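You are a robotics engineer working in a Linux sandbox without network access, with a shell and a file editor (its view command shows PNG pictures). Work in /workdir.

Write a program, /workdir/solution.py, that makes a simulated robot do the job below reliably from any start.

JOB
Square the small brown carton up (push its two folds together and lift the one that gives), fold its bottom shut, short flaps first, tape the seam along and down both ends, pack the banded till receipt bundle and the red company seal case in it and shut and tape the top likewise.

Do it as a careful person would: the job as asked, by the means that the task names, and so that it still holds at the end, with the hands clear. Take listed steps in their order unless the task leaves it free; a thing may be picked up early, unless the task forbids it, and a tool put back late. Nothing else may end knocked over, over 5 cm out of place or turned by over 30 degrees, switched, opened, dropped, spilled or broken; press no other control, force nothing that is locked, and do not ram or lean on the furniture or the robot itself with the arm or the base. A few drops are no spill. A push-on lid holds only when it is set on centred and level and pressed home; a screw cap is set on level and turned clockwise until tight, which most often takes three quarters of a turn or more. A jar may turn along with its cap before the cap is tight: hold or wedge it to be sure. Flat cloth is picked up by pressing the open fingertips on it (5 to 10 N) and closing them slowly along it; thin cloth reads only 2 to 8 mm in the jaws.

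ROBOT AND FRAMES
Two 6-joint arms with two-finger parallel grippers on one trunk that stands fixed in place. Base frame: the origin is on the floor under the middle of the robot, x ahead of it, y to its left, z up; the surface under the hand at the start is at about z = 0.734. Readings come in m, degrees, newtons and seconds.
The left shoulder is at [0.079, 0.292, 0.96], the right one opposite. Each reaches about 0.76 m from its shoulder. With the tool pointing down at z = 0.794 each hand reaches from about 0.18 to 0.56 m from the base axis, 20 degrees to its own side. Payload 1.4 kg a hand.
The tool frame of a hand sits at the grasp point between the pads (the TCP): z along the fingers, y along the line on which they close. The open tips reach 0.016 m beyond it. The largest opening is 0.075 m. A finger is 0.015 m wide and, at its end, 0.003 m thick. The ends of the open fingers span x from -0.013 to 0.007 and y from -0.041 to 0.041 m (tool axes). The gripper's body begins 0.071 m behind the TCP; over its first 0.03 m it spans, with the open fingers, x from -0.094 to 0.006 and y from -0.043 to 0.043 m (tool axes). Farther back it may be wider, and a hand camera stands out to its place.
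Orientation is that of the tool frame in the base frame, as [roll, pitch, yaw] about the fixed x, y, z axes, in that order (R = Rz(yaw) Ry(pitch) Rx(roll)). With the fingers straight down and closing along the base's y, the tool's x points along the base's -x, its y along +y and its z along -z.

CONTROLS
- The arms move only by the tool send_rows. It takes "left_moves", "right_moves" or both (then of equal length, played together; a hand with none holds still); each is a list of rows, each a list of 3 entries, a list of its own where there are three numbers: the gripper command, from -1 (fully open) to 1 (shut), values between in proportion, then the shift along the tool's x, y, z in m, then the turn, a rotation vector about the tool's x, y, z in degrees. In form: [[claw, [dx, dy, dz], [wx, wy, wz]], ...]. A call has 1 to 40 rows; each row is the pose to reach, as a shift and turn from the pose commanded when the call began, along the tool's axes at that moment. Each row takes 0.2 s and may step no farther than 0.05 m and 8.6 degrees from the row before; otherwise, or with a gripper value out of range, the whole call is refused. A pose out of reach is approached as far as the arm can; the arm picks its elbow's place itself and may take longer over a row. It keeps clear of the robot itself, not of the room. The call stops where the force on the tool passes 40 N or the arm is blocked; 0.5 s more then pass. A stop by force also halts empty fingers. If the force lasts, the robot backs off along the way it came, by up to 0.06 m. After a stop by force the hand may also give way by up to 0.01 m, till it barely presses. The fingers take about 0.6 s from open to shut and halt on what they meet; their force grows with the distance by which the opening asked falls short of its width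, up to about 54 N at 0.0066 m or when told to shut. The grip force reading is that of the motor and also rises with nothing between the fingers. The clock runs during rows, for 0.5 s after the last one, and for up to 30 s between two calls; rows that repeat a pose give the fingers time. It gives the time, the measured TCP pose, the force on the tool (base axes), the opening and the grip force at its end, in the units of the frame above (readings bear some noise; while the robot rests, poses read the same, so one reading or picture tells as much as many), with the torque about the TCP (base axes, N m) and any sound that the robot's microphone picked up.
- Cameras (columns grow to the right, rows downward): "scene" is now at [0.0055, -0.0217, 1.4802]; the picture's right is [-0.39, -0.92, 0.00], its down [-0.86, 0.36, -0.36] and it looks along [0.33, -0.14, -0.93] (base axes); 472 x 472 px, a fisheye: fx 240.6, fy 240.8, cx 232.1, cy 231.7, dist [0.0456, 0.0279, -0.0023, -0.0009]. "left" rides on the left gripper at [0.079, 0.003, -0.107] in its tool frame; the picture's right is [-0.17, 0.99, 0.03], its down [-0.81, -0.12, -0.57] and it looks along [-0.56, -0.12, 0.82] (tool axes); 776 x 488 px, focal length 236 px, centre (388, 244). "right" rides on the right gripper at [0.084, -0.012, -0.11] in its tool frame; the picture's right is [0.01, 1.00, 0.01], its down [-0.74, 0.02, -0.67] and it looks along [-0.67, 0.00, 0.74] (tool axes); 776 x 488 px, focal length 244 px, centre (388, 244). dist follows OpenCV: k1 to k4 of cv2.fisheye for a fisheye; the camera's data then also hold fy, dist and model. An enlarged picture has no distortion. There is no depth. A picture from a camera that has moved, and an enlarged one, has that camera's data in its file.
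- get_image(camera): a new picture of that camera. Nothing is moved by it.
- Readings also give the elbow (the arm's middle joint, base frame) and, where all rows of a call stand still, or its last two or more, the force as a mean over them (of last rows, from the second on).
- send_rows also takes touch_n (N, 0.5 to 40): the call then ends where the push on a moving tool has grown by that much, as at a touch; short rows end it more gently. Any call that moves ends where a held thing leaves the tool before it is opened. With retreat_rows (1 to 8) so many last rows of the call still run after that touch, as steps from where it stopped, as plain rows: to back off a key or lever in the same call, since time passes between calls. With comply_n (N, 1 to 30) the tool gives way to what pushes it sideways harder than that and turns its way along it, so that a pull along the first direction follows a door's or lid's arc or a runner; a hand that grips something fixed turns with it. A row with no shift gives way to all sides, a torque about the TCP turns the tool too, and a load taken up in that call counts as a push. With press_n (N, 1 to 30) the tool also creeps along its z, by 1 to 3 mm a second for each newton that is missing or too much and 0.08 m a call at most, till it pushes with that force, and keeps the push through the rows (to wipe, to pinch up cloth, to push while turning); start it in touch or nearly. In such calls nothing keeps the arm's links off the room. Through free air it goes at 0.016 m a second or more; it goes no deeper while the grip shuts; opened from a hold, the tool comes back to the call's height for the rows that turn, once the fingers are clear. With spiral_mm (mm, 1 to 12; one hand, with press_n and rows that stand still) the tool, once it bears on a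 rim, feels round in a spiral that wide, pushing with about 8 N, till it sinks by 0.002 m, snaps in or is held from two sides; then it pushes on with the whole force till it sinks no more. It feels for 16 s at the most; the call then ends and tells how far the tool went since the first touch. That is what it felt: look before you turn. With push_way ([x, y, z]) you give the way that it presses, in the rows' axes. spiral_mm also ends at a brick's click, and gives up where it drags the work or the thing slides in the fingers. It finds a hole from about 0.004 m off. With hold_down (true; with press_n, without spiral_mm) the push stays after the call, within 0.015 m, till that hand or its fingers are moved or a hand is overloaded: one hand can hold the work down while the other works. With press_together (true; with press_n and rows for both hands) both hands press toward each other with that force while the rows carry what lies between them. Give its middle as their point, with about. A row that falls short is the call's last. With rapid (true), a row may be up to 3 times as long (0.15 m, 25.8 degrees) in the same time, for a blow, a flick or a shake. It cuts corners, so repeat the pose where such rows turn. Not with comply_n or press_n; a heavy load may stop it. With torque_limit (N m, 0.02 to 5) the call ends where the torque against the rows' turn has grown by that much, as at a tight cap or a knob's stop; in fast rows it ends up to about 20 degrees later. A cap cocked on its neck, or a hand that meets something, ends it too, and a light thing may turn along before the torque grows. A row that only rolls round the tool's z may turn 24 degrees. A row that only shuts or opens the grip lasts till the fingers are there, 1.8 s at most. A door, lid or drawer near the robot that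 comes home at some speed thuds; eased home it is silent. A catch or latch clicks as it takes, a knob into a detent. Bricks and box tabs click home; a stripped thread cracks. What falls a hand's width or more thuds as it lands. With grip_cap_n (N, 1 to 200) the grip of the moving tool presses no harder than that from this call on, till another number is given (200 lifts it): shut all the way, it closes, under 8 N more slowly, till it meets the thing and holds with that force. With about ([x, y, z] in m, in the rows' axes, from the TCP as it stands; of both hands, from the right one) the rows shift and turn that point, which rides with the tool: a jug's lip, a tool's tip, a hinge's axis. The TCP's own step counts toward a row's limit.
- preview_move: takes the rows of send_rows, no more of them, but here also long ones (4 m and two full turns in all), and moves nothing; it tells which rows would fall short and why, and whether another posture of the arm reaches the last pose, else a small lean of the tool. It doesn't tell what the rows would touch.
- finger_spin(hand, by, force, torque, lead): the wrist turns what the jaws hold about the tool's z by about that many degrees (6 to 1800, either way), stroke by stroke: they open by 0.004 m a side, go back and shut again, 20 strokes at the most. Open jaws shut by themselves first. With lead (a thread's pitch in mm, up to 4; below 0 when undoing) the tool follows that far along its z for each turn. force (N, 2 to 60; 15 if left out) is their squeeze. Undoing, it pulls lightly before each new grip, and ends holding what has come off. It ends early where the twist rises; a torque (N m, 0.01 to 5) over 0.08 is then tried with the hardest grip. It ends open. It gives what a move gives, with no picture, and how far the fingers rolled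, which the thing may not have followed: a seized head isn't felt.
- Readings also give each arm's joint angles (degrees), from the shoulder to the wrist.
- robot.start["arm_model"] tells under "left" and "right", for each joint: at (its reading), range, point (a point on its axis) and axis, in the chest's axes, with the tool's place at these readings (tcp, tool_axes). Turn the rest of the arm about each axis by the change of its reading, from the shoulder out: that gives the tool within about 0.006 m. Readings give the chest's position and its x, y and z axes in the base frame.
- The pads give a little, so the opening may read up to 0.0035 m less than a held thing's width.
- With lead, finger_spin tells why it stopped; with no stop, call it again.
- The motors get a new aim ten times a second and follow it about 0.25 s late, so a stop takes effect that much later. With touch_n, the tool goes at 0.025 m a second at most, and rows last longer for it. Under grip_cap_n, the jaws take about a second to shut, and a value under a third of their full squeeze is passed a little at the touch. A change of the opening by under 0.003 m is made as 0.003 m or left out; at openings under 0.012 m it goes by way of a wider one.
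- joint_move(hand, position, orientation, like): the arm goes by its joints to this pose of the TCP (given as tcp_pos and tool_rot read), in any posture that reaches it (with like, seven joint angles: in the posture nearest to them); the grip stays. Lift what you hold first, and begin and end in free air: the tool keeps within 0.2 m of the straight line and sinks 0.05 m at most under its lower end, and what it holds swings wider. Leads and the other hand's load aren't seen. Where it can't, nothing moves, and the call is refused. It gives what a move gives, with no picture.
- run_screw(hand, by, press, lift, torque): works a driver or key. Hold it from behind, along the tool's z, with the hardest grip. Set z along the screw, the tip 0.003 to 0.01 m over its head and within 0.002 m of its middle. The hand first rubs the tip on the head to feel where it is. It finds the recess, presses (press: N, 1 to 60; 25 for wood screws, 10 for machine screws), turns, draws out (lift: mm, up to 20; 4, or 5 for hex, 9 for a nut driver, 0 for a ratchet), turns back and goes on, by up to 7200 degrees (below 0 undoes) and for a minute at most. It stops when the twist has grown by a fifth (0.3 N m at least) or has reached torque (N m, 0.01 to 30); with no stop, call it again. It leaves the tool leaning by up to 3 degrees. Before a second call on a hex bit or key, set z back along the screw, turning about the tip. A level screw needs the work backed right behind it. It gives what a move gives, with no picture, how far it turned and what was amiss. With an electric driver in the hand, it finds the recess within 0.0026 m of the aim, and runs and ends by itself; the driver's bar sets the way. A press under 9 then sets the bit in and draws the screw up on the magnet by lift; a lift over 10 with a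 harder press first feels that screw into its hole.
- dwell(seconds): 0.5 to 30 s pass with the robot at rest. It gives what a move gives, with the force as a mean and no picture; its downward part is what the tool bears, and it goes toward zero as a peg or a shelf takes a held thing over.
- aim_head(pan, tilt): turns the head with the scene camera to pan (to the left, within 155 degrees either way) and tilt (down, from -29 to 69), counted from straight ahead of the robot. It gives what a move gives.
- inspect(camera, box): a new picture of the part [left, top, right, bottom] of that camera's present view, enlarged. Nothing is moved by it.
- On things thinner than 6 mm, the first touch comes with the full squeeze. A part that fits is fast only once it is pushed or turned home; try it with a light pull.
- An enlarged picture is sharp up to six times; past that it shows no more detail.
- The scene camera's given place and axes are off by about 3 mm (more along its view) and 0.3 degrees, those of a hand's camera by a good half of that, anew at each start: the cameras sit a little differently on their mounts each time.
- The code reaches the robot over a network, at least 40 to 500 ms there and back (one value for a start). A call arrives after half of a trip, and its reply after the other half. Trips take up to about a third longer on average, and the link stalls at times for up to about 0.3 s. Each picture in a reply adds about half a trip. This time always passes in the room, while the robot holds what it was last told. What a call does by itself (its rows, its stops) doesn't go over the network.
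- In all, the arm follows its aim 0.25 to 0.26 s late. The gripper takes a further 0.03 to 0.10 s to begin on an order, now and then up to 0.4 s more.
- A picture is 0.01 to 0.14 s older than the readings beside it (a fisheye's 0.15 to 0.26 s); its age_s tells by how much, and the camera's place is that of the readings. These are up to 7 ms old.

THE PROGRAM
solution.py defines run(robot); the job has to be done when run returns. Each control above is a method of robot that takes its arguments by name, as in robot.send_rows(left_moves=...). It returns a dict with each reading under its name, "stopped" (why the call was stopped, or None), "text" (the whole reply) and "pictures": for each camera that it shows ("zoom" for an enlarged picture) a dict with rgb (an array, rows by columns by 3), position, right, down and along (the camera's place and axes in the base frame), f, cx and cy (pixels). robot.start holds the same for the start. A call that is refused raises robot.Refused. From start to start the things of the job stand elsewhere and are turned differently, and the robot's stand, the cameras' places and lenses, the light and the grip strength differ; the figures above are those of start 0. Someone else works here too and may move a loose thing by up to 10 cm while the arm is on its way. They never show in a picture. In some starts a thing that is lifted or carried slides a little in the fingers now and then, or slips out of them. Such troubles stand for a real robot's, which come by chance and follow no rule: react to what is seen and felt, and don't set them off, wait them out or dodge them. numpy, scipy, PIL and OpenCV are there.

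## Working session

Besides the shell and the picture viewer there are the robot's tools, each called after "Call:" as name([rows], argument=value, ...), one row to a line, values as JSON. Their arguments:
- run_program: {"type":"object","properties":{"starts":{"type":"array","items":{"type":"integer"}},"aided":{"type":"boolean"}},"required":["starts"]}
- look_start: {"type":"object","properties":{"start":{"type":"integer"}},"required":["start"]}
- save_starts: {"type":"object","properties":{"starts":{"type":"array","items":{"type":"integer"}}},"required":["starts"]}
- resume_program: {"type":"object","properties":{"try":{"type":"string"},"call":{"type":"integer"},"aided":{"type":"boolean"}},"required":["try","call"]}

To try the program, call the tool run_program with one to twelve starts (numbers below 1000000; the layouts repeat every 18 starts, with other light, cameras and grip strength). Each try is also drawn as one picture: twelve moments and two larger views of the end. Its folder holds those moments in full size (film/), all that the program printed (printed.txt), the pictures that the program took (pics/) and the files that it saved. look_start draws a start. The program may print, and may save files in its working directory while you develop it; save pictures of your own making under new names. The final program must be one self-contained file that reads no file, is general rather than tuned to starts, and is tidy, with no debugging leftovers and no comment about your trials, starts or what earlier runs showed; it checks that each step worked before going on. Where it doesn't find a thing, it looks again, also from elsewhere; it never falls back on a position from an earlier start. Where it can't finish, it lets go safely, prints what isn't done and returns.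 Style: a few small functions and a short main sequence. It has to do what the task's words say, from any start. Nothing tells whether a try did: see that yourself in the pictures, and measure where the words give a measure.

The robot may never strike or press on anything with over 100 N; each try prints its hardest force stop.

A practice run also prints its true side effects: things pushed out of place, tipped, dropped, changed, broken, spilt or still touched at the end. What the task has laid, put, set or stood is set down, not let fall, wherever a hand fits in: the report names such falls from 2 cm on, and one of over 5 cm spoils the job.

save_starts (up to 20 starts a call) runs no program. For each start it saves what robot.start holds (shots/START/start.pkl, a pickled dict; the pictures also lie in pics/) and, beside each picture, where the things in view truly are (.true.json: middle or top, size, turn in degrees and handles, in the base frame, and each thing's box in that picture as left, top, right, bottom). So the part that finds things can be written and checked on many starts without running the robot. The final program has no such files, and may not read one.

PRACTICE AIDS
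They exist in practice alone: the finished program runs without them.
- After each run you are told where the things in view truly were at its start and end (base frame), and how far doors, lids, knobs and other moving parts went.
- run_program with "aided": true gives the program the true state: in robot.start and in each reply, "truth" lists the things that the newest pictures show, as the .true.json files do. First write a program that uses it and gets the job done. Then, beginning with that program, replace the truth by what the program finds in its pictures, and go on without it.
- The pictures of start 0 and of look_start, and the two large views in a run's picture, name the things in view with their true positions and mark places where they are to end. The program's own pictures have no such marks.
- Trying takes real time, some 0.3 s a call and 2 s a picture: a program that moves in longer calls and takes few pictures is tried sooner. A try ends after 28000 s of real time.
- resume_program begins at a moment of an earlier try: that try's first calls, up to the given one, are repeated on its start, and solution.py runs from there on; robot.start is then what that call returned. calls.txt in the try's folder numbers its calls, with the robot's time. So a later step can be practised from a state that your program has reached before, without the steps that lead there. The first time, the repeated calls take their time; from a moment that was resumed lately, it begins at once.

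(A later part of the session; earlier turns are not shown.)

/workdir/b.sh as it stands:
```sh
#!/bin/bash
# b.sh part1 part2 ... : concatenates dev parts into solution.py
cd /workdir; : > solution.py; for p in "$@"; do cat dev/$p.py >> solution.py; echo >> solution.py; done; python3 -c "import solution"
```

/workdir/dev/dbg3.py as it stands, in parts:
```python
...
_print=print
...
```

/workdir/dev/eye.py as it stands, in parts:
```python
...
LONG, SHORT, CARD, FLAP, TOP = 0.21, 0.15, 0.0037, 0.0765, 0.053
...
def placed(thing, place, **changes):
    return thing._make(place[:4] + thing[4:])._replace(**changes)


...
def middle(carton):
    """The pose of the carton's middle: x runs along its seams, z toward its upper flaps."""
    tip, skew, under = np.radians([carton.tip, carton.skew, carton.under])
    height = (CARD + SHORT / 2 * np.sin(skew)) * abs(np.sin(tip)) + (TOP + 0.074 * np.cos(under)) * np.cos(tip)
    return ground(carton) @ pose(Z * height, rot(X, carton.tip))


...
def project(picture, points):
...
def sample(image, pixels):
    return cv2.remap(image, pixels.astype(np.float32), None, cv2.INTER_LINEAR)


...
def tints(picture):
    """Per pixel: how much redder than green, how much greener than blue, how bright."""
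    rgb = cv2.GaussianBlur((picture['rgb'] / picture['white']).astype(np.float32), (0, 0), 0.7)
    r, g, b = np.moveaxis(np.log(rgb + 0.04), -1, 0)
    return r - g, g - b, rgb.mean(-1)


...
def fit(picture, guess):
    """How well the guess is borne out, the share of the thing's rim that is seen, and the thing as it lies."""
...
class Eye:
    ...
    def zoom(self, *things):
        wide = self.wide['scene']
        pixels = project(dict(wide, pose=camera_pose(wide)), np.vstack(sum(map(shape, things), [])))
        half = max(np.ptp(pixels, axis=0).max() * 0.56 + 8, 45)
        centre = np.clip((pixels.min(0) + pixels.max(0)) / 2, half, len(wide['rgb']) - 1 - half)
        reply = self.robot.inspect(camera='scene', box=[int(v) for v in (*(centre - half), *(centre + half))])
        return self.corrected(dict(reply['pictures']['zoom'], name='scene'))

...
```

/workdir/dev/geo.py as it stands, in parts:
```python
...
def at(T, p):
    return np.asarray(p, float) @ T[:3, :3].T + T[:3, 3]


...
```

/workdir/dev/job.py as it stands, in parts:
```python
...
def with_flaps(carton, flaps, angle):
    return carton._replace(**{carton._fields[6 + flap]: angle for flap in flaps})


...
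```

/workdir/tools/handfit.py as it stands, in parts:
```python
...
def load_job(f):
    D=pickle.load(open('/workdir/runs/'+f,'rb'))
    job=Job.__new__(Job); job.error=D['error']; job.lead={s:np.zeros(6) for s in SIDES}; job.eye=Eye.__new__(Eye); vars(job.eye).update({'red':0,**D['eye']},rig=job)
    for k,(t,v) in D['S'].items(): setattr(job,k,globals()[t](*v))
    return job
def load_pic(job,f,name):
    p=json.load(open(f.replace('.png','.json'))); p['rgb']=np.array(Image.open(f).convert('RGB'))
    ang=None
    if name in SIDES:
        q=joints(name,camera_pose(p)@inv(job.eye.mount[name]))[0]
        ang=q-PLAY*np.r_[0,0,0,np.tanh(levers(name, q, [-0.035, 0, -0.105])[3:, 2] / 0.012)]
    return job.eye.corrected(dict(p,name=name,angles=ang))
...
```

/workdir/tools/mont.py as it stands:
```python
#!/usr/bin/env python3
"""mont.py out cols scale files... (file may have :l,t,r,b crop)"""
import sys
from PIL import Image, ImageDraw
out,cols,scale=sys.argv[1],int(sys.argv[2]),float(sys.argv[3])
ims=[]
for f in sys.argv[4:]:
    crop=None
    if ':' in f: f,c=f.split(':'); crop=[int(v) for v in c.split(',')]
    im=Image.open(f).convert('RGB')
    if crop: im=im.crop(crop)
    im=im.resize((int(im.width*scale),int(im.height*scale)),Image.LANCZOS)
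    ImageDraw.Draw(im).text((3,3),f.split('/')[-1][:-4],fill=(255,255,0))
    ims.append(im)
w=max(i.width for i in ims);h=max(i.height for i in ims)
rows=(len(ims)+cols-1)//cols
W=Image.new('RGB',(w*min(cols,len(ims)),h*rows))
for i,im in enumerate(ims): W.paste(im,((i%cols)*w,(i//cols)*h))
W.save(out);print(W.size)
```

```bash
cd /workdir && cat dev/eye.py; cat dev/dbg3.py; cat l.sh z.sh e.sh
```

```text
# ---------------------------------------------------------------- shapes

LONG, SHORT, CARD, FLAP, TOP = 0.21, 0.15, 0.0037, 0.0765, 0.053
FRONT, RIGHT, BACK, LEFT = range(4)
HINGES, INWARD = (0.0505, 0.0468, 0.0505, 0.0468), (-1, -1, 1, 1)
TABLE = 0.734
ROLLER = np.array([0.1415, -0.051, 0.029])

# The middle of a thing, the height that it rests on and its turn. A carton stands at tip 0 and lies at tip 90;
# skew is the angle between its walls; the rest are the angles of its upper (or near) flaps and of the others.
Carton = namedtuple('Carton', 'x y z yaw tip skew front right back left under', defaults=(90, 2, 0, 0, 0, 0, 0))
Gun = namedtuple('Gun', 'x y z yaw')
Tray = namedtuple('Tray', 'x y z yaw length width height', defaults=(0, 0.26, 0.23, 0.013))
Bundle = namedtuple('Bundle', Tray._fields, defaults=(0, 0.124, 0.054, 0.042))
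Case = namedtuple('Case', Tray._fields, defaults=(0, 0.095, 0.034, 0.028))


def name_of(thing):
    return type(thing).__name__.lower()


def ground(thing):
    return pose(thing[:3], rot(Z, thing.yaw))


def is_at(thing, place, distance, turn):
    return np.all(np.less(gap(ground(thing), ground(place)), (distance, turn)))


def between(a, b, t):
    return type(a)(*np.add(a, t * np.subtract(b, a)))


def placed(thing, place, **changes):
    return thing._make(place[:4] + thing[4:])._replace(**changes)


def block(corner, *edges):
    return corner + np.array(list(product((0, 1), repeat=3))) @ np.array(edges)


def middle(carton):
    """The pose of the carton's middle: x runs along its seams, z toward its upper flaps."""
    tip, skew, under = np.radians([carton.tip, carton.skew, carton.under])
    height = (CARD + SHORT / 2 * np.sin(skew)) * abs(np.sin(tip)) + (TOP + 0.074 * np.cos(under)) * np.cos(tip)
    return ground(carton) @ pose(Z * height, rot(X, carton.tip))


def hinge(carton, flap):
    """The pose of the middle of a flap's crease, with x along it."""
    R, sign = rot(Z, carton.skew), INWARD[flap]
    wall = pose(-X * sign * LONG / 2, R) if flap % 2 else pose(R[:, 0] * sign * SHORT / 2)
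    return middle(carton) @ wall @ pose([0, sign * CARD / 2, HINGES[flap]])


def carton_shape(carton):
    pieces = []
    for flap, (width, half, angle) in enumerate(zip((LONG, SHORT) * 2, HINGES, carton[6:10])):
        T, panel = hinge(carton, flap), block([-0.5, -CARD / 2, 0], X, Y * CARD, Z)
        pieces.append(at(T, panel * [width + 0.003, 1, -2 * half]))
        for drop, turn in ((0, angle), (2 * half, 180 - carton.under)):
            pieces.append(at(T @ pose(-Z * drop, rot(X, INWARD[flap] * turn)), panel * [width - 0.004, 1, FLAP]))
    return pieces


def shape(thing):
    """The corners of the convex pieces that make up a thing."""
    if isinstance(thing, Carton):
        return carton_shape(thing)
    if not isinstance(thing, Gun):
        return [at(ground(thing), block([-0.5, -0.5, 0], X, Y, Z) * thing[4:])]
    roll = [[0.036 + 0.054 * np.cos(a), 0.008 + 0.054 * np.sin(a), z]
            for a in np.radians(range(0, 360, 15)) for z in (0.005, 0.053)]
    handle = block([-0.1535, -0.029, 0.016], X * 0.12, Y * 0.022, Z * 0.026)
    return [at(ground(thing), roll), at(ground(thing), handle)]


# ---------------------------------------------------------------- pictures

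CELL = 0.004
GRID = np.stack(np.meshgrid(np.arange(0.0, 0.95, CELL), np.arange(-0.95, 0.65, CELL), indexing='ij'), -1)


def camera_pose(picture):
    return pose(picture['position'], np.column_stack([picture[k] for k in ('right', 'down', 'along')]))


def project(picture, points):
    x, y, z = np.moveaxis(at(inv(picture['pose']), points), -1, 0)
    scale = 1 / np.maximum(z, 0.01)
    if picture.get('model') == 'fisheye':
        angle = np.arctan2(np.hypot(x, y), z)
        scale = angle * np.polyval([*picture['dist'][::-1], 1], angle ** 2) / (np.hypot(x, y) + 1e-9)
    return np.stack([picture['cx'] - 0.5 + picture['f'] * scale * x,
                     picture['cy'] - 0.5 + picture.get('fy', picture['f']) * scale * y], -1)


def sample(image, pixels):
    return cv2.remap(image, pixels.astype(np.float32), None, cv2.INTER_LINEAR)


def white_of(picture):
    pixels = picture['rgb'].reshape(-1, 3)
    least = pixels.min(1)
    return np.median(pixels[least >= np.percentile(least, 95)], 0)


def tints(picture):
    """Per pixel: how much redder than green, how much greener than blue, how bright."""
    rgb = cv2.GaussianBlur((picture['rgb'] / picture['white']).astype(np.float32), (0, 0), 0.7)
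    r, g, b = np.moveaxis(np.log(rgb + 0.04), -1, 0)
    return r - g, g - b, rgb.mean(-1)


def all_of(*tests):
    return np.float32(np.clip(0.5 + np.min(tests, 0) / 0.16, 0, 1))


def brown(picture):
    red, yellow, _ = tints(picture)
    return all_of(red + 0.05, yellow - 0.15, yellow - red + 0.1)


def green(picture):
    red, yellow, _ = tints(picture)
    return all_of(-red - 0.08, yellow + 0.05)


def fiery(picture):
    red, yellow, _ = tints(picture)
    return all_of(np.maximum(red - 0.33, (yellow - 0.75) / 3))


def pale(picture):
    red, yellow, light = tints(picture)
    return all_of(0.22 - red, 0.3 - yellow, light - 0.4, np.maximum(red + 0.1, light - 0.7))


def deep_red(picture):
    return all_of((tints(picture)[0] - picture['red'] - 0.27) / 2)


def colour_of(thing):
    return {Carton: brown, Gun: fiery, Tray: fiery, Bundle: pale, Case: deep_red}[type(thing)]


def silhouette(size, pixel_sets):
    mask = np.zeros(size[:2], np.uint8)
    for pixels in pixel_sets:
        cv2.fillConvexPoly(mask, cv2.convexHull(np.round(pixels).astype(np.int32)), 1)
    return mask


def covered_by(picture, pieces):
    return silhouette(picture['rgb'].shape, [project(picture, piece) for piece in pieces]) > 0


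def from_above(picture, image, level):
    return sample(image, project(picture, np.dstack([GRID, np.full(GRID.shape[:2], level)])))


def cells(points):
    return (points[..., :2] - GRID[0, 0])[..., ::-1] / CELL


def shadows(picture, thing):
    """The cells of the table that the corners of a thing hide from the camera."""
    eye = picture['pose'][:3, 3]
    return [cells(eye + (p - eye) * (thing.z - eye[2]) / (p[:, 2:] - eye[2])) for p in shape(thing)]


def search(picture, guess, turns, radius):
    """The thing, turned and moved by about the radius at most, to where on the table it covers its colour best."""
    seen, height, found = from_above(picture, colour_of(guess)(picture), guess.z), picture['pose'][2, 3], []
    seen *= cv2.dilate(table_top(picture, guess.z)[0], np.ones((41, 41)))
    seen *= np.clip(2 - np.linalg.norm(GRID - guess[:2], axis=-1) / radius, 0, 1)
    for turn in turns:
        thing = guess._replace(yaw=guess.yaw + turn)
        pieces = shadows(picture, thing)
        corner = np.vstack(pieces).min(0) - 5
        mask = silhouette((np.vstack(pieces).max(0) - corner + 6).astype(int)[::-1], [p - corner for p in pieces])
        pattern = (2.0 * mask - cv2.dilate(mask, np.ones((9, 9)))).astype(np.float32)
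        _, score, _, spot = cv2.minMaxLoc(cv2.matchTemplate(seen, pattern, cv2.TM_CCORR))
        dy, dx = (spot - corner) * CELL * (height - np.vstack(shape(thing))[:, 2].mean()) / (height - thing.z)
        found.append((score / mask.sum(), thing._replace(x=thing.x + dx, y=thing.y + dy)))
    return max(found)[1]


def table_top(picture, level):
    """The cells of the whole table top, and those where it is bare."""
    bare = cv2.morphologyEx(np.uint8(from_above(picture, green(picture), level) > 0.5), cv2.MORPH_OPEN, np.ones((3, 3)))
    parts = cv2.connectedComponents(bare)[1]
    sizes = np.bincount(parts[parts > 0], minlength=1)
    large = np.argwhere(sizes[parts] > sizes.max() / 5)
    if not len(large):
        raise Trouble('the table is not in view')
    return silhouette(bare.shape, [large[:, ::-1]]), bare


def outline(picture, pieces):
    """Points on the rim of the shape as it is seen: weights of its corners, and outward normals."""
    pixels = [project(picture, piece) for piece in pieces]
    mask, corners, first = silhouette(picture['rgb'].shape, pixels), np.vstack(pixels), 0
    pick, weights, normals = np.eye(len(corners)), [], []
    for piece in pixels:
        ring = first + cv2.convexHull(piece.astype(np.float32), returnPoints=False)[:, 0]
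        first += len(piece)
        for a, b in zip(ring, np.roll(ring, -1)):
            edge = corners[b] - corners[a]
            count = min(int(np.hypot(*edge) / 6 + 0.3), 100)
            weights += [pick[a] + (pick[b] - pick[a]) * (k + 0.5) / count for k in range(count)]
            normals += [unit(edge[::-1] * [1, -1] + 1e-9)] * count
    weights, normals = np.array(weights), np.array(normals)
    outer = sample(1 - mask, (weights @ corners + 2 * normals)[None])[0] > 0
    return weights[outer], normals[outer]


def edges(picture, seen, pieces, reach):
    """Where the colour ends, near each point of the shape's rim that shows such an end."""
    weights, normals = outline(picture, pieces)
    points, steps = project(picture, weights @ np.vstack(pieces)), np.arange(-reach - 4, reach + 5)
    profile = sample(seen, points[:, None] + normals[:, None] * steps[:, None])
    last = np.clip(np.cumsum(profile - 0.5, 1).argmax(1), 3, len(steps) - 5)
    near = np.take_along_axis(profile, last[:, None] + np.arange(-3, 5), 1)
    clear = near[:, :3].mean(1) - near[:, -3:].mean(1) > 0.4
    offsets = steps[last] - 1.5 + near[:, 2:6].sum(1)
    return weights[clear], normals[clear], (points + normals * offsets[:, None])[clear], len(points)


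def refine(scene, colour, guess, spread, reaches, more=lambda views: []):
    """Fits numbers, within about their spread of the guess, till the rim of the pieces lies on that of the colour
    in all views; scene(numbers) gives the views and the pieces. Also gives the share of the rim that then does."""
    def errors(x):
        views, pieces = scene(x)
        return np.concatenate([*(((project(view, weights @ np.vstack(pieces)) - targets) * normals).sum(1)
                                 for view, (weights, normals, targets, _) in zip(views, found)), more(views)])

    x, seen = np.array(guess, float), [colour(view) for view in scene(guess)[0]]
    free = np.flatnonzero(spread)
    steps = np.diag(spread)[free]
    for reach in reaches:
        views, pieces = scene(x)
        found = [edges(view, s, pieces, reach) for view, s in zip(views, seen)]
        miss, change = errors(x), np.zeros(len(free))
        slope = np.array([errors(x + step / 100) - miss for step in steps]) * 100
        for _ in range(10):
            trust = slope * 0.1 / (1 + ((miss + change @ slope) * 5 / reach) ** 2)
            change = -np.linalg.solve(trust @ slope.T + np.eye(len(free)), trust @ miss + (x - guess)[free] / steps.sum(1))
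        x += change @ steps
    return x, (abs(errors(x)[:sum(len(f[0]) for f in found)]) < 3).sum() / max(1, sum(f[3] for f in found))


def leeway(thing):
    """How far each number of a thing may be off."""
    spread = [0.03, 0.03, 0, 12]
    if isinstance(thing, Carton):
        return spread + [0, 15 * (thing.skew > 5 and not thing.under)] + [8 * (thing.tip == 0)] * 4 + [0]
    return (spread + [0.006, 0.003, 0.002])[:len(thing)]


def fit(picture, guess):
    """How well the guess is borne out, the share of the thing's rim that is seen, and the thing as it lies."""
    def scene(x):
        return [picture], shape(guess._make(x))

    x, share = refine(scene, colour_of(guess), np.array(guess), leeway(guess), (60, 45, 30, 20, 12, 8, 6))
    return share - np.linalg.norm((x - guess)[:4] / [1, 1, 1, 300]), share, guess._make(x)


def like_spots(pictures):
    """Spots that two pictures show alike: the numbers of the two pictures, and the ray to the spot in each."""
    marks = [cv2.SIFT_create(1500).detectAndCompute(p['rgb'], None) for p in pictures]
    rays = [[unit([k.pt[0] + 0.25 - p['cx'], k.pt[1] + 0.25 - p['cy'], p['f']]) for k in keys]
            for p, (keys, _) in zip(pictures, marks)]
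    spots = [((i, j), (rays[i][best.queryIdx], rays[j][best.trainIdx]))
             for i, j in combinations(range(len(pictures)), 2)
             for best, second in cv2.BFMatcher().knnMatch(marks[i][1], marks[j][1], k=2)
             if best.distance < 0.7 * second.distance]
    pairs, rays = map(np.array, zip(*spots))
    off_the_hand = np.linalg.norm(rays[:, 0] - rays[:, 1], axis=1) > 0.02
    return pairs[off_the_hand], rays[off_the_hand]


def ray_misses(views, pairs, rays):
    """By how much the two rays to each spot miss each other, in thirds of a pixel."""
    poses = np.array([view['pose'] for view in views])[pairs]
    rays = np.einsum('nkij,nkj->nki', poses[..., :3, :3], rays)
    normals = np.cross(poses[:, :1, :3, 3] - poses[:, 1:, :3, 3], rays)
    return 720 * (normals[:, 0] * rays[:, 1]).sum(1) / (np.linalg.norm(normals, axis=(1, 2)) + 1e-9)


class Eye:
    """The three cameras, with their poses corrected."""

    def __init__(self, rig):
        self.rig, self.robot = rig, rig.robot
        self.robot.aim_head(pan=-15, tilt=60)
        rig.last = self.robot.dwell(seconds=1)
        self.wide = {name: self.robot.get_image(camera=name)['pictures'][name] for name in ('scene', *SIDES)}
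        self.mount = {s: inv(rig.reading(s)) @ camera_pose(self.wide[s]) for s in SIDES}
        self.white = {name: white_of(picture) for name, picture in self.wide.items()}
        self.error, self.red = {name: np.zeros(6) for name in self.wide}, 0

    def corrected(self, picture):
        name = picture['name']
        T = self.rig.where(name, picture['angles']) @ self.mount[name] if name in SIDES else camera_pose(picture)
        error = nudge(self.error[name])
        T = T @ error if name in SIDES else pose(T[:3, 3]) @ error @ pose(R=T[:3, :3])
        return dict(picture, pose=T, white=self.white[name], red=self.red)

    def picture(self, name='scene'):
        self.rig.last = self.robot.dwell(seconds=0.5)
        picture = self.robot.get_image(camera=name)['pictures'][name]
        return self.corrected(dict(picture, name=name, angles=name in SIDES and self.rig.angles(name)))

    def zoom(self, *things):
        wide = self.wide['scene']
        pixels = project(dict(wide, pose=camera_pose(wide)), np.vstack(sum(map(shape, things), [])))
        half = max(np.ptp(pixels, axis=0).max() * 0.56 + 8, 45)
        centre = np.clip((pixels.min(0) + pixels.max(0)) / 2, half, len(wide['rgb']) - 1 - half)
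        reply = self.robot.inspect(camera='scene', box=[int(v) for v in (*(centre - half), *(centre + half))])
        return self.corrected(dict(reply['pictures']['zoom'], name='scene'))

    def outlooks(self, side, thing):
        """Postures from which a hand's camera sees a flat thing."""
        corners = np.vstack(shape(thing))
        for ahead, aside, roll, distance in product((-0.2, 0.15, 0.5, 1), (-1.5, -1, -0.5, 0, 0.5, 1),
                                                    range(60, 301, 30), (0.26, 0.31, 0.38)):
            R = axes([ahead, aside, -1], rot(Z, roll) @ X)
            view = R @ unit([-0.45, 0, 1])
            T = pose(thing[:3] - view * distance - R @ self.mount[side][:3, 3], R)
            pixels = project(dict(self.wide[side], pose=T @ self.mount[side]), corners)
            if view[2] < -0.5 and (pixels > 0).all(1).mean() > 0.85 and margin(side, T) > 10 and T[2, 3] > thing.z + 0.12:
                yield joints(side, T)[0]

    def look_round(self, side, thing, count):
        """Pictures of a thing from a hand's camera, in postures as unlike as may be."""
        choices, chosen, pictures = list(self.outlooks(side, thing)), [PARKED[side]], []
        while len(chosen) <= min(count, len(choices)):
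            chosen.append(max(choices, key=lambda q: np.linalg.norm(q - np.array(chosen), axis=1).min()))
        for q in sorted(chosen[1:], key=lambda q: q[5]):
            self.rig.swing(**{side: tool(side, q)})
            pictures.append(self.picture(side))
        self.rig.park(side)
        return pictures

    def overviews(self):
        """Pictures of the table: from the head, then from either hand."""
        yield self.picture()
        for side, pan in zip(SIDES, (-25, 25)):
            self.rig.swing(**{side: tool(side, [pan, 5, 85, 75, 0, 0])})
            picture = self.picture(side)
            self.rig.park(side)
            yield picture

    def find(self, guesses, turns):
        """The likeliest of the guesses, fitted to the thing as it is now. Where none fits, the table is searched."""
        searches = ([search(picture, guess, turns, 0.25) for guess in guesses] for picture in self.overviews())
        for found in chain([guesses], searches):
            picture = self.zoom(*found)
            _, share, thing = max(fit(picture, guess) for guess in found)
            note('find', picture, found, thing, share)
            if share > 0.6:
                return thing
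        raise Trouble(f'the {name_of(thing)} is not to be seen as it should be')

    def still_there(self, thing):
        _, share, seen = fit(self.zoom(thing), thing)
        note('still', share, seen, thing)
        return share > 0.25 and is_at(seen, thing, 0.005, 3)

    def balance(self, pictures, carton):
        """Sets each camera's white by the colour of the card."""
        for name in self.white:
            card = [p['rgb'][covered_by(p, shape(carton))] for p in pictures if p['name'] == name]
            self.white[name] = np.median(np.vstack(card), 0) / [0.88, 0.76, 0.53]

    def calibrate(self, pictures, carton):
        """Finds the errors of the arms and cameras, and the table's height, from pictures of the flat carton."""
        def scene(x):
            self.rig.error.update(left=x[4:13], right=x[13:22])
            self.error.update(left=x[22:28], right=x[28:34], scene=x[34:40])
            return [self.corrected(p) for p in pictures], shape(Carton(*x[:4]))

        self.balance(pictures, carton)
        spots, arm = like_spots(pictures), [3] * 6 + [0.008, 0.005, 0.004]
        spread = np.r_[0.02, 0.02, 0.012, 5, arm, arm, np.repeat([1.2, 0.12, 1.2, 0.12, 2.5, 0.25], 3)]
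        x, share = refine(scene, brown, np.r_[carton[:4], np.zeros(36)], spread, (70, 50, 30, 14, 8, 5),
                          lambda views: ray_misses(views, *spots))
        scene(x)
        return Carton(*x[:4]), share
import pickle,time,os,glob,traceback
np.set_printoptions(precision=3, suppress=True, linewidth=200)
TRUTH={}; LOG=[]; CALLS=[0]; JOB=[]; OUT=[]
_print=print
def log(*a): OUT.append(' '.join(map(str,a))); open('log.txt','w').write('\n'.join(OUT)+'\n')
def print(*a): _print('#%d'%CALLS[0],*a); log('#%d'%CALLS[0],*a)
class Spy:
    def __init__(s,r): s.r=r; s.start=r.start; s.Refused=r.Refused; s.note(r.start)
    def note(s,r):
        if r.get('truth'):
            s.fresh={t['name'].replace('small brown carton','c').strip():t for t in r['truth']}; TRUTH.update(s.fresh)
        h=''.join(re.findall('heard:(.*)',r.get('text','')))
        if h: (print if re.sub('rip|snap|[, ]','',h) else log)('   heard',h)
        return r
    def __getattr__(s,n):
        if n=='fresh': return {}
        def f(**k):
            r=getattr(s.r,n)(**k); CALLS[0]+=1; return s.note(r)
        return f
def errs(g,sides=SIDES):
    return ' '.join('%s e%s F%s'%(s[0],np.round((g.where(s)[:3,3]-g.goal[s][:3,3])*1000).astype(int),np.round(g.last[s+'_force']).astype(int)) for s in sides)
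def short(t): return '('+' '.join('%.3f'%v if i<3 or (len(t)==7 and i>3) else '%.0f'%v for i,v in enumerate(t))+')'
def brief():
    o=[]; T=JOB[0].robot.fresh
    for n,t in sorted(T.items()):
        if 'wall' in n and n!=max(k for k in T if 'wall' in k): continue
        if 'now' in t and 'flap' in n and (abs(t['now'])<3 or 'bottom' in n and JOB[0].carton and JOB[0].carton.under and abs(t['now']-90)<2): continue
        if 'now' in t: o.append('%s=%.0f' % (''.join(w[0] for w in n.split()[1:]).upper(), t['now']))
    for a,b in (('c','c back wall'),('c left wall','c right wall')):
        if a in T and b in T: o.append('%s y%s t%s'%((np.add(T[a]['centre'],T[b]['centre'])/2),T[a].get('yaw'),T[a].get('tilt'))); break
    return ' '.join(o)
NAMES={'Gun':'red tape gun','Bundle':'banded till receipt bundle','Case':'red company seal case'}
def note(kind,*a):
    if not JOB: return
    if kind=='place': log(' place %.0f'%a[0][0],short(a[0][1][:4]))
    if kind=='tips' and isinstance(a[0],Job): log('   tips',*[(at(inv(middle(a[2]))@a[0].where(s),Z*TIP)*1000).round() for s in SIDES],'aim',(at(inv(middle(a[2]))@a[1][0],Z*TIP)*1000).round())
    if kind=='short': print('  !!',[l[:200] for l in a[0].split('\n') if 'short by' in l or 'stop' in l],[f.name+':%d'%f.lineno for f in traceback.extract_stack()[-6:-3]])
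    if kind=='weight': log('   weight %.1f'%a[0].gun_weight,errs(a[0],['right']))
    if kind=='hand': log(' #%d hand %.2f'%(CALLS[0],a[0]),short(a[1]),(at(inv(ground(a[2])),a[1][:3])*1000).round(),errs(JOB[0],['left']),brief())
    if kind=='lane': log('  lane',np.round(a[1],2))
    if kind=='still': log(' #%d still %.2f %.0f mm %.0f'%(CALLS[0],a[0],*np.multiply(gap(ground(a[1]),ground(a[2])),[1000,1])))
    if kind=='survey':
        log(' survey %.2f'%a[3],short(a[0].carton[:4]),a[0].error); pickle.dump(dict(pics=a[2],truth=dict(TRUTH),wide=a[0].eye.wide,mount=a[0].eye.mount,place0=a[0].carton[:4]),open('D.pkl','wb'))
    if kind=='plan': pickle.dump(dict(p=a[0],carton=tuple(a[1]),gun=tuple(a[2]),truth=dict(TRUTH)),open('P.pkl','wb'))
    if kind=='find':
        p,gs,t,sh=a; T=JOB[0].robot.fresh.get(NAMES.get(type(t).__name__))
        log(' #%d see %.2f'%(CALLS[0],sh),short(t),'|',brief() if isinstance(t,Carton) else T and (T['centre'],T.get('yaw'),T.get('tilt')) or '')
        if sh<.7: LOG.append(dict(n=CALLS[0],p=p,guesses=[(type(g).__name__,tuple(g)) for g in gs],thing=(type(t).__name__,tuple(t)),share=sh,truth=dict(JOB[0].robot.fresh))); pickle.dump(LOG,open('L.pkl','wb'))
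ALL=[s for v in STEPS.values() for s in v]
def save(job,k):
    S={k:(type(v).__name__,tuple(v)) for k,v in vars(job).items() if isinstance(v,tuple) and hasattr(v,'_fields')}
    pickle.dump(dict(k=k,S=S,w=job.gun_weight,error=job.error,eye={k:getattr(job.eye,k) for k in ('wide','mount','white','error','red')}),open('S%d.pkl'%CALLS[0],'wb')); log('=== #%d t=%.0f'%(CALLS[0],job.last['clock']),k,ALL[k].__name__ if k<len(ALL) else 'END')
def begin(robot,f=None):
    robot=Spy(robot)
    if f is None: job=Job(robot); job.k=0
    else:
        job=Job.__new__(Job); Rig.__init__(job,robot); D=pickle.load(open('/workdir/runs/'+f,'rb')); job.error=D['error']; job.eye=Eye.__new__(Eye); vars(job.eye).update({'red':0,**D['eye']},rig=job,robot=robot); job.k=D.get('k'); job.gun_weight=D.get('w',GUN_WEIGHT)
        for k,(t,v) in D['S'].items(): setattr(job,k,globals()[t](*v))
        for s in SIDES: job.goal[s]=job.where(s)
        CALLS[0]+=int(f.split('/S')[1][:-4])
    JOB.append(job); return job
def play(job,n=99):
    try:
        for k in range(job.k,min(job.k+n,len(ALL))): ALL[k](job); save(job,k+1)
        print('OK')
    except Trouble as t: print('TROUBLE in',k,ALL[k].__name__,t)
def watch(job,label='',sides=SIDES):
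    job.eye.zoom(job.carton._replace(tip=0,skew=90,under=0),job.carton); log('  #%d'%CALLS[0],label,errs(job,sides),'op',*['%.1f'%(job.opening(s)*1000) for s in sides],brief())
def watching(job,every=None,fast=.2):
    mv=job.move
    def move(left=None,right=None,**k):
        W=[None if w is None else np.reshape(w,(-1,4,4)) for w in (left,right)]; n=max(len(w) for w in W if w is not None); slow=k.get('speed',.15)<fast; e=every if every and slow else n
        for i in range(0,n,e):
            try: mv(*[None if w is None else w[i:i+e] for w in W],**k)
            finally:
                if slow: watch(job,sides=[s for s,w in zip(SIDES,W) if w is not None])
    job.move=move
LAGS=[]; _send=Rig.send
def _logged_send(s,aims):
    before={k:joints(k,s.reading(k))[0] for k in aims[0]}; _send(s,aims)
    for k in aims[0]: LAGS.append((CALLS[0],k,before[k],joints(k,s.sent[k])[0],joints(k,s.reading(k))[0],s.lead[k].copy(),[f.name for f in traceback.extract_stack()[-5:-1]],s.last[k+'_force'],s.opening(k),s.goal[k],s.where(k)))
    pickle.dump(LAGS,open('J.pkl','wb'))
Rig.send=_logged_send
#!/bin/bash
# l.sh run from to : log lines between call numbers
awk -v a=${2:-0} -v b=${3:-9999} '{if (match($0,/#[0-9]+/)) n=substr($0,RSTART+1,RLENGTH-1)+0} n>=a && n<=b' /workdir/runs/$1*/log.txt | grep -v -E "still .* [0-2] mm|!!" | sed -E 's/\(0\.([0-9]+) (-?)0\.([0-9]+) 0\.[0-9]+/(\1 \2\3/; s/ +/ /g; s/ t90//' | cut -c1-170
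#!/bin/bash
# z.sh cols scale lastN [run-dir] : montage of the last N zoom pictures of the latest run
cd /workdir; d=${4:-$(ls -dt runs/*/ | head -1)}; tools/mont.py /tmp/m.png $1 $2 $(ls -v $d/pics/*zoom.png | tail -n $3)
#!/bin/bash
# e.sh part <<EOF python using put()/rep() EOF : edit, then build with the test part
cd /workdir; (echo "import sys; sys.path+=['tools']; from sub import *"; cat) | python3 - && ./b.sh geo eye moves plan job dbg3 ${1:-t1}
```

```bash
cd /workdir && ./l.sh 078_start12 | head -60; echo; ./l.sh 078_start4 | tail -60
```

```text
 #12 see 1.00 (400 -077 -91 90 2 0 0 0 0 0) | 
 survey 0.92 (391 -075 -90) {'left': array([-0.016, 0.845, 0.035, 2.089, 0.332, 3.399, 0.008, -0.001, 0.001]), 'right': array([-0.964, 0.945, 0.163, 1.676, 2.639, -2.618,
 #67 see 0.92 (375 -449 17) | ([0.381, -0.451, 0.765], 17.0, 0)
 #68 see 1.00 (391 -075 -90 90 2 0 0 0 0 0) | 
 place 1 (430 -120 -46)
 place 3 (430 -100 -100)
 place 10 (440 -580 40)
 #69 see 0.93 (375 -449 17) | ([0.381, -0.451, 0.765], 17.0, 0)
 weight 4.1 r e[-14 3 -10] F[ 0 1 -9]
 weight 3.8 r e[-13 4 -10] F[ 0 0 -10]
 #82 see 0.82 (437 -580 40) | ([0.444, -0.583, 0.765], 39.0, 0)
=== #82 t=155 1 square_up
 #83 see 1.00 (392 -075 -90 90 2 0 0 0 0 0) | 
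 #88 see 1.00 (448 -104 -97 90 2 0 0 0 0 0) | 
 #97 see 1.00 (440 -158 -97 90 2 0 0 0 0 0) | 
 #102 see 1.00 (429 -106 -97 90 2 0 0 0 0 0) | 
 #111 see 1.00 (423 -156 -96 90 2 0 0 0 0 0) | 
 #116 see 1.00 (426 -101 -96 90 2 0 0 0 0 0) | 
 #125 see 1.00 (422 -153 -97 90 2 0 0 0 0 0) | 
 #130 see 1.00 (429 -103 -97 90 2 0 0 0 0 0) | 
#137 square: stopped in row 5 (left hand): the force on the tool passed its limit at 40 N (the readings are from after the stop); the commanded pose is now the measured o
 #144 see 1.00 (424 -143 -97 90 2 0 0 0 0 0) | 
#148 TROUBLE in 1 square_up 9 tries have failed

 weight 5.2 r e[-12 2 -28] F[-1 1 -8]
 weight 5.3 r e[-11 1 -29] F[-1 0 -9]
 #238 hand 0.83 (430 -138 -49 0 87 91 87 90 88 0) [-0. 4. 0.] l e[0 1 0] F[ 2 -2 4] BBF=90 FBF=90 LBF=90 RBF=90 RW=87 [ 0.43 -0.135 0.866] y-48.0
 #240 hand 0.50 (427 -141 -48 0 87 89 85 85 89 0) [-0. -0. 0.] l e[ 43 -54 78] F[-3 2 20] BBF=90 FBF=90 LBF=90 RBF=90 RW=87 [ 0.43 -0.135 0.866] y-48.0
 heard rip, rip
 heard rip, rip
 heard rip, rip, rip, rip, rip, rip
 heard rip, rip
 heard rip
 heard rip, rip
 heard snap
 #264 see 0.71 (428 -140 -48 0 87 89 85 85 90 0) | 
 lane [0.14 0.12 0.14 0.47 0.48 0.5 0.49 0.5 0.52 0.52 0.52 0.53 0.55 0.55 0.56 0.56 0.57 0.58 0.58 0.6 0.6 0.58 0.61]
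 #266 see 0.86 (395 -659 20) | ([0.402, -0.658, 0.769], 20.0, 0)
 #267 see 0.67 (428 -140 -48 0 87 87 84 85 90 0) | 
 weight 5.2 r e[-13 1 -28] F[-1 0 -8]
 weight 5.4 r e[-13 2 -30] F[-1 0 -9]
 #280 hand 0.83 (432 -137 -49 0 87 90 86 90 88 0) [1. 4. 0.] l e[ 0 0 -2] F[ 4 -4 4] BBF=90 FBF=90 LBF=90 RBF=90 RW=87 [ 0.432 -0.134 0.866] y-48.0
 #282 hand 0.52 (428 -140 -48 0 87 87 85 86 89 0) [-0. -0. 0.] l e[ 42 -54 78] F[-4 2 19] BBF=90 FBF=90 LBF=90 RBF=90 RW=87 [ 0.432 -0.134 0.866] y-48.0
 heard rip, rip
 heard rip, rip
 heard rip, rip, rip, rip, rip, rip
 heard rip, rip
 heard rip
 heard rip
 heard rip
 heard snap
 #306 see 0.75 (429 -139 -48 0 87 82 84 89 90 0) | 
 lane [0.1 0.08 0.14 0.47 0.48 0.49 0.51 0.52 0.52 0.52 0.52 0.53 0.54 0.55 0.55 0.56 0.57 0.58 0.58 0.6 0.59 0.58 0.59]
 #308 see 0.86 (396 -659 20) | ([0.403, -0.657, 0.769], 20.0, 0)
 #309 see 0.75 (429 -139 -48 0 87 81 84 85 90 0) | 
 weight 5.2 r e[-14 1 -28] F[-1 1 -8]
 weight 5.4 r e[-13 1 -30] F[-1 1 -8]
 #322 hand 0.82 (432 -137 -48 0 87 86 86 90 88 0) [1. 4. 0.] l e[0 1 2] F[ 3 -2 5] BBF=90 FBF=90 LBF=90 RBF=90 RW=88 [ 0.433 -0.134 0.866] y-48.0
 #324 hand 0.58 (428 -139 -48 0 87 81 83 83 90 0) [-0. -0. 0.] l e[ 43 -54 78] F[-2 2 20] BBF=90 FBF=90 LBF=90 RBF=90 RW=88 [ 0.432 -0.134 0.866] y-48.0
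 heard rip, rip
 heard rip, rip
 heard rip, rip, rip, rip, rip, rip
 heard rip, rip
 heard rip
 heard rip, rip
 heard snap
 #348 see 0.70 (429 -139 -48 0 87 90 88 85 90 0) | 
 lane [0.12 0.11 0.15 0.46 0.47 0.49 0.5 0.51 0.52 0.51 0.51 0.53 0.54 0.54 0.54 0.55 0.57 0.58 0.57 0.59 0.6 0.58 0.6 ]
 #350 see 0.86 (396 -659 20) | ([0.403, -0.657, 0.769], 20.0, 0)
 #351 see 0.66 (429 -139 -48 0 87 88 88 83 90 0) | 
 weight 5.3 r e[-13 1 -29] F[-1 0 -9]
 weight 4.9 r e[-12 1 -27] F[ 0 -2 -8]
 #364 hand 0.81 (432 -136 -48 0 87 91 88 90 88 0) [0. 4. 0.] l e[0 0 1] F[ 3 -2 4] BBF=90 FBF=90 LBF=90 RBF=90 RW=88 [ 0.433 -0.134 0.866] y-48.0
 #366 hand 0.48 (429 -139 -48 0 87 88 85 82 90 0) [-0. -0. 0.] l e[ 41 -52 76] F[ 0 1 20] BBF=90 FBF=90 LBF=90 RBF=90 RW=88 [ 0.433 -0.134 0.866] y-48.0
 heard rip, rip
 heard rip, rip
 heard rip, rip, rip, rip, rip, rip
 heard rip, rip
 heard rip
 heard rip
 heard snap
 #390 see 0.70 (429 -139 -48 0 87 90 86 85 90 0) | 
 lane [0.1 0.12 0.14 0.46 0.48 0.49 0.51 0.51 0.51 0.52 0.52 0.53 0.55 0.56 0.55 0.55 0.57 0.57 0.58 0.61 0.6 0.59 0.6 ]
#391 TROUBLE in 6 tape_seam 5 tries have failed
```

```bash
cd /workdir && ls runs/078_start4/pics | tail -8; ./z.sh 2 0.9 2 runs/078_start4; ./l.sh 078_start4 190 226
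```

```text
415_left.json
415_left.png
417_zoom.json
417_zoom.png
443_zoom.json
443_zoom.png
444_zoom.json
444_zoom.png
(848, 424)
 #196 hand 0.80 (431 -138 -49 0 86 49 91 49 86 0) [0. 5. 0.] l e[-1 1 0] F[ 4 -3 4] BBF=47 FBF=46 LBF=89 RBF=89 RW=87 [ 0.431 -0.136 0.866] y-48.0
 #198 hand 0.50 (428 -142 -48 0 87 49 90 44 84 0) [ 1. -1. 0.] l e[ 48 -62 77] F[ 1 -3 17] BBF=90 FBF=90 LBF=90 RBF=90 RW=87 [ 0.431 -0.137 0.866] y-48.0
 heard rip, rip
 heard rip, rip
 heard rip, rip, rip, rip, rip, rip
 heard rip, rip
 heard rip
 heard rip, rip
 heard snap
 #222 see 0.71 (427 -141 -48 0 87 90 85 85 90 0) | FBF=90
 lane [0.12 0.11 0.18 0.47 0.48 0.49 0.5 0.5 0.5 0.52 0.52 0.53 0.53 0.55 0.56 0.55 0.56 0.58 0.58 0.59 0.59 0.59 0.6 ]
 #224 see 0.84 (396 -659 20) | ([0.403, -0.657, 0.769], 20.0, 0)
 #225 see 0.67 (427 -141 -48 0 87 89 85 85 90 0) | FBF=90
```

View /tmp/m.png

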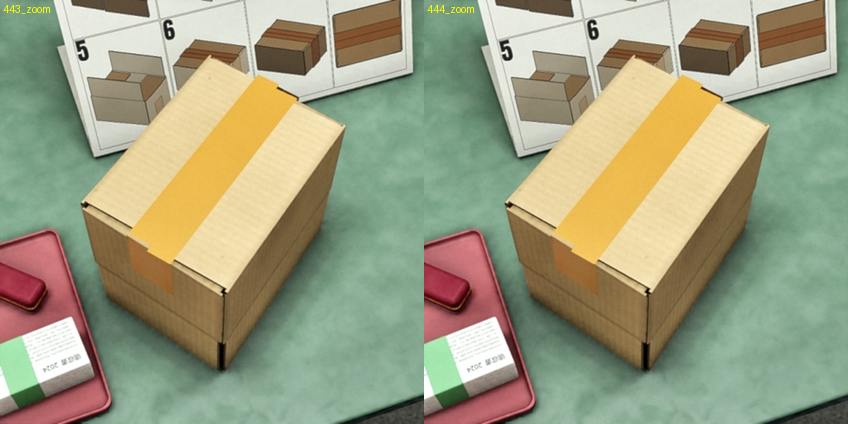

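```bash
cd /workdir && cat tools/handfit.py | head -50; ls runs/078_start4/*.pkl runs/076_start12/*.pkl runs/076_start8/*.pkl runs/077_start8/*.pkl | tr '\n' ' '; ls runs/076_start12/pics | tr '\n' ' ' | sed 's/[0-9]*_[a-z]*.json//g'
```

```text
import sys,json; sys.path.insert(0,'/workdir')
from solution import *
from solution import _print
from PIL import Image
def load_job(f):
    D=pickle.load(open('/workdir/runs/'+f,'rb'))
    job=Job.__new__(Job); job.error=D['error']; job.lead={s:np.zeros(6) for s in SIDES}; job.eye=Eye.__new__(Eye); vars(job.eye).update({'red':0,**D['eye']},rig=job)
    for k,(t,v) in D['S'].items(): setattr(job,k,globals()[t](*v))
    return job
def load_pic(job,f,name):
    p=json.load(open(f.replace('.png','.json'))); p['rgb']=np.array(Image.open(f).convert('RGB'))
    ang=None
    if name in SIDES:
        q=joints(name,camera_pose(p)@inv(job.eye.mount[name]))[0]
        ang=q-PLAY*np.r_[0,0,0,np.tanh(levers(name, q, [-0.035, 0, -0.105])[3:, 2] / 0.012)]
    return job.eye.corrected(dict(p,name=name,angles=ang))
def draw(p,things,out=None):
    im=p['rgb'].copy()
    for t,col in zip(things,((255,0,0),(0,255,0),(0,0,255),(255,255,0))):
        for piece in shape(t):
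            cv2.polylines(im,[cv2.convexHull(np.round(project(p,piece)).astype(np.int32))],True,col,1)
    if out: Image.fromarray(im).save(out)
    return im
if __name__=='__main__':
    job=load_job('068_start8/S178.pkl'); print(job.error, job.eye.error)
    p=load_pic(job,'runs/070_start8/pics/224_left.png','left'); print([k for k in p])
    c=Carton(0.428,-0.121,0.735,-46,0,87,40,85,39,86,0)
    s,sh,t=fit(p,c); print(sh,short(t), at(inv(ground(c)),t[:3]))
    draw(p,[c,t],'/tmp/m.png')
runs/076_start12/D.pkl runs/076_start12/J.pkl runs/076_start12/L.pkl runs/076_start12/P.pkl runs/076_start12/S109.pkl runs/076_start12/S120.pkl runs/076_start12/S145.pkl runs/076_start12/S170.pkl runs/076_start12/S216.pkl runs/076_start12/S224.pkl runs/076_start12/S235.pkl runs/076_start12/S82.pkl runs/076_start12/S98.pkl runs/076_start8/D.pkl runs/076_start8/J.pkl runs/076_start8/L.pkl runs/076_start8/P.pkl runs/076_start8/S107.pkl runs/076_start8/S118.pkl runs/076_start8/S129.pkl runs/076_start8/S154.pkl runs/076_start8/S179.pkl runs/076_start8/S225.pkl runs/076_start8/S233.pkl runs/076_start8/S244.pkl runs/076_start8/S82.pkl runs/077_start8/J.pkl runs/077_start8/S284.pkl runs/077_start8/S309.pkl runs/077_start8/S334.pkl runs/078_start4/D.pkl runs/078_start4/J.pkl runs/078_start4/L.pkl runs/078_start4/P.pkl runs/078_start4/S106.pkl runs/078_start4/S120.pkl runs/078_start4/S131.pkl runs/078_start4/S156.pkl runs/078_start4/S181.pkl runs/078_start4/S84.pkl  000_left.png  000_right.png  000_scene.png  007_scene.png  008_left.png  009_right.png  013_scene.png  014_zoom.png  015_zoom.png  019_left.png  023_left.png  026_left.png  030_left.png  033_left.png  037_left.png  040_left.png  044_left.png  050_right.png  053_right.png  057_right.png  061_right.png  065_right.png  069_right.png  072_right.png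  076_right.png  079_zoom.png  082_scene.png  083_zoom.png  084_zoom.png  085_zoom.png  088_zoom.png  101_zoom.png  102_zoom.png  105_zoom.png  109_zoom.png  111_zoom.png  121_zoom.png  122_zoom.png  125_zoom.png  134_zoom.png  135_zoom.png  138_zoom.png  147_zoom.png  148_zoom.png  151_zoom.png  159_zoom.png  161_zoom.png  169_zoom.png  171_zoom.png  177_zoom.png  179_zoom.png  187_zoom.png  190_zoom.png  197_zoom.png  200_zoom.png  205_zoom.png  206_zoom.png  209_zoom.png  217_zoom.png  221_left.png  223_zoom.png  250_zoom.png  251_zoom.png  254_right.png  256_zoom.png  259_zoom.png  264_zoom.png  265_zoom.png  267_zoom.png  276_zoom.png  278_scene.png  279_zoom.png  281_scene.png  282_zoom.png  283_zoom.png  285_zoom.png  290_zoom.png  292_zoom.png  301_zoom.png  302_zoom.png  304_scene.png  305_zoom.png  306_zoom.png  308_zoom.png  313_zoom.png  315_zoom.png  324_zoom.png  325_zoom.png  327_scene.png  328_zoom.png  329_zoom.png  331_zoom.png  336_zoom.png  338_zoom.png  347_zoom.png  349_scene.png  350_zoom.png  351_zoom.png  353_scene.png  354_zoom.png  355_zoom.png  357_zoom.png  369_zoom.png  370_zoom.png 
```

```bash
cd /workdir && ls runs/076_start8/pics/*right.png runs/077_start8/pics/*.png | tail -12 | tr '\n' ' '; ls runs/076_start8/pics/*right.png | tail -1; cat > tools/lane2.py <<'E'
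import sys; sys.path+=['/workdir/tools']
from handfit import *
import glob
def show(S,f,name,sgn):
    job=load_job(S); c=with_flaps(job.carton,range(4),90); p=load_pic(job,'runs/'+f,name)
    seen=placed(c,fit(p,c)[2])
    end=np.array([[sgn*0.107,0,TOP-d] for d in np.arange(.010,.085,.009)])
    lanes=at(middle(seen),np.add(end,np.multiply.outer([[0],[-0.045],[0.045]],Y)))
    r,y,l=[sample(t,project(p,lanes)) for t in tints(p)]
    for n,v in (('red',r),('yel',y),('sum',r+y)): _print(f,n,np.round(v[0]-v[1:].max(0),2))
show('078_start4/S181.pkl','078_start4/pics/444_zoom.png','scene',-1)
show('076_start12/S216.pkl','076_start12/pics/251_zoom.png','scene',-1)
show('076_start12/S216.pkl','076_start12/pics/254_right.png','right',1)
f=sorted(glob.glob('runs/076_start8/pics/*right.png'))[-1][5:]
show('076_start8/S225.pkl',f,'right',1)
f=sorted(glob.glob('runs/077_start8/pics/*zoom.png'))[-1][5:]
show('077_start8/S334.pkl',f,'scene',-1)
E
python3 tools/lane2.py
```

```text
runs/077_start8/pics/570_zoom.png runs/077_start8/pics/571_zoom.png runs/077_start8/pics/574_right.png runs/077_start8/pics/576_zoom.png runs/077_start8/pics/577_zoom.png runs/077_start8/pics/579_zoom.png runs/077_start8/pics/587_zoom.png runs/077_start8/pics/590_left.png runs/077_start8/pics/592_zoom.png runs/077_start8/pics/617_zoom.png runs/077_start8/pics/618_zoom.png runs/077_start8/pics/621_right.png runs/076_start8/pics/264_right.pngTraceback (most recent call last):
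  File "/workdir/tools/lane2.py", line 11, in <module>
    show('078_start4/S181.pkl','078_start4/pics/444_zoom.png','scene',-1)
    ~~~~^^^^^^^^^^^^^^^^^^^^^^^^^^^^^^^^^^^^^^^^^^^^^^^^^^^^^^^^^^^^^^^^^
  File "/workdir/tools/lane2.py", line 10, in show
    for n,v in (('red',r),('yel',y),('sum',r+y)): _print(f,n,np.round(v[0]-v[1:].max(0),2))
                                                  ^^^^^^
NameError: name '_print' is not defined. Did you mean: 'print'?
```

```bash
cd /workdir && sed -i 's/^import glob/import glob; from solution import _print/' tools/lane2.py && echo "show('077_start8/S334.pkl','077_start8/pics/621_right.png','right',1)" >> tools/lane2.py && python3 tools/lane2.py
```

```text
078_start4/pics/444_zoom.png red [-0.02  0.12  0.12  0.12  0.13  0.12  0.12 -0.01 -0.02]
078_start4/pics/444_zoom.png yel [ 0.21  0.1   0.1   0.12  0.12  0.14  0.13  0.02 -0.01]
078_start4/pics/444_zoom.png sum [ 0.19  0.22  0.22  0.24  0.25  0.26  0.24  0.01 -0.03]
076_start12/pics/251_zoom.png red [ 0.11  0.22  0.22  0.22  0.22  0.21  0.16 -0.01  0.01]
076_start12/pics/251_zoom.png yel [ 0.3   0.61  0.55  0.48  0.54  0.54  0.36  0.02 -0.02]
076_start12/pics/251_zoom.png sum [ 0.42  0.83  0.77  0.7   0.76  0.75  0.52  0.01 -0.01]
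076_start12/pics/254_right.png red [ 0.24  0.23  0.25  0.23  0.21  0.2   0.2  -0.01 -0.01]
076_start12/pics/254_right.png yel [ 0.39  0.27  0.23  0.24  0.21  0.15  0.17 -0.02 -0.05]
076_start12/pics/254_right.png sum [ 0.63  0.51  0.48  0.46  0.43  0.36  0.37 -0.02 -0.03]
076_start8/pics/264_right.png red [ 0.21  0.19  0.19  0.19  0.2   0.19  0.14  0.01 -0.01]
076_start8/pics/264_right.png yel [ 0.49  0.54  0.57  0.57  0.56  0.65  0.38 -0.04  0.  ]
076_start8/pics/264_right.png sum [ 0.7   0.73  0.77  0.76  0.76  0.83  0.53 -0.03  0.01]
077_start8/pics/618_zoom.png red [0.19 0.18 0.18 0.17 0.17 0.17 0.18 0.19 0.18]
077_start8/pics/618_zoom.png yel [0.41 0.4  0.37 0.4  0.46 0.49 0.49 0.5  0.44]
077_start8/pics/618_zoom.png sum [0.62 0.6  0.56 0.59 0.68 0.66 0.69 0.73 0.65]
077_start8/pics/621_right.png red [0.16 0.18 0.17 0.18 0.18 0.15 0.2  0.19 0.18]
077_start8/pics/621_right.png yel [0.54 0.56 0.58 0.53 0.45 0.45 0.53 0.49 0.43]
077_start8/pics/621_right.png sum [0.71 0.75 0.76 0.71 0.62 0.62 0.73 0.67 0.61]
```

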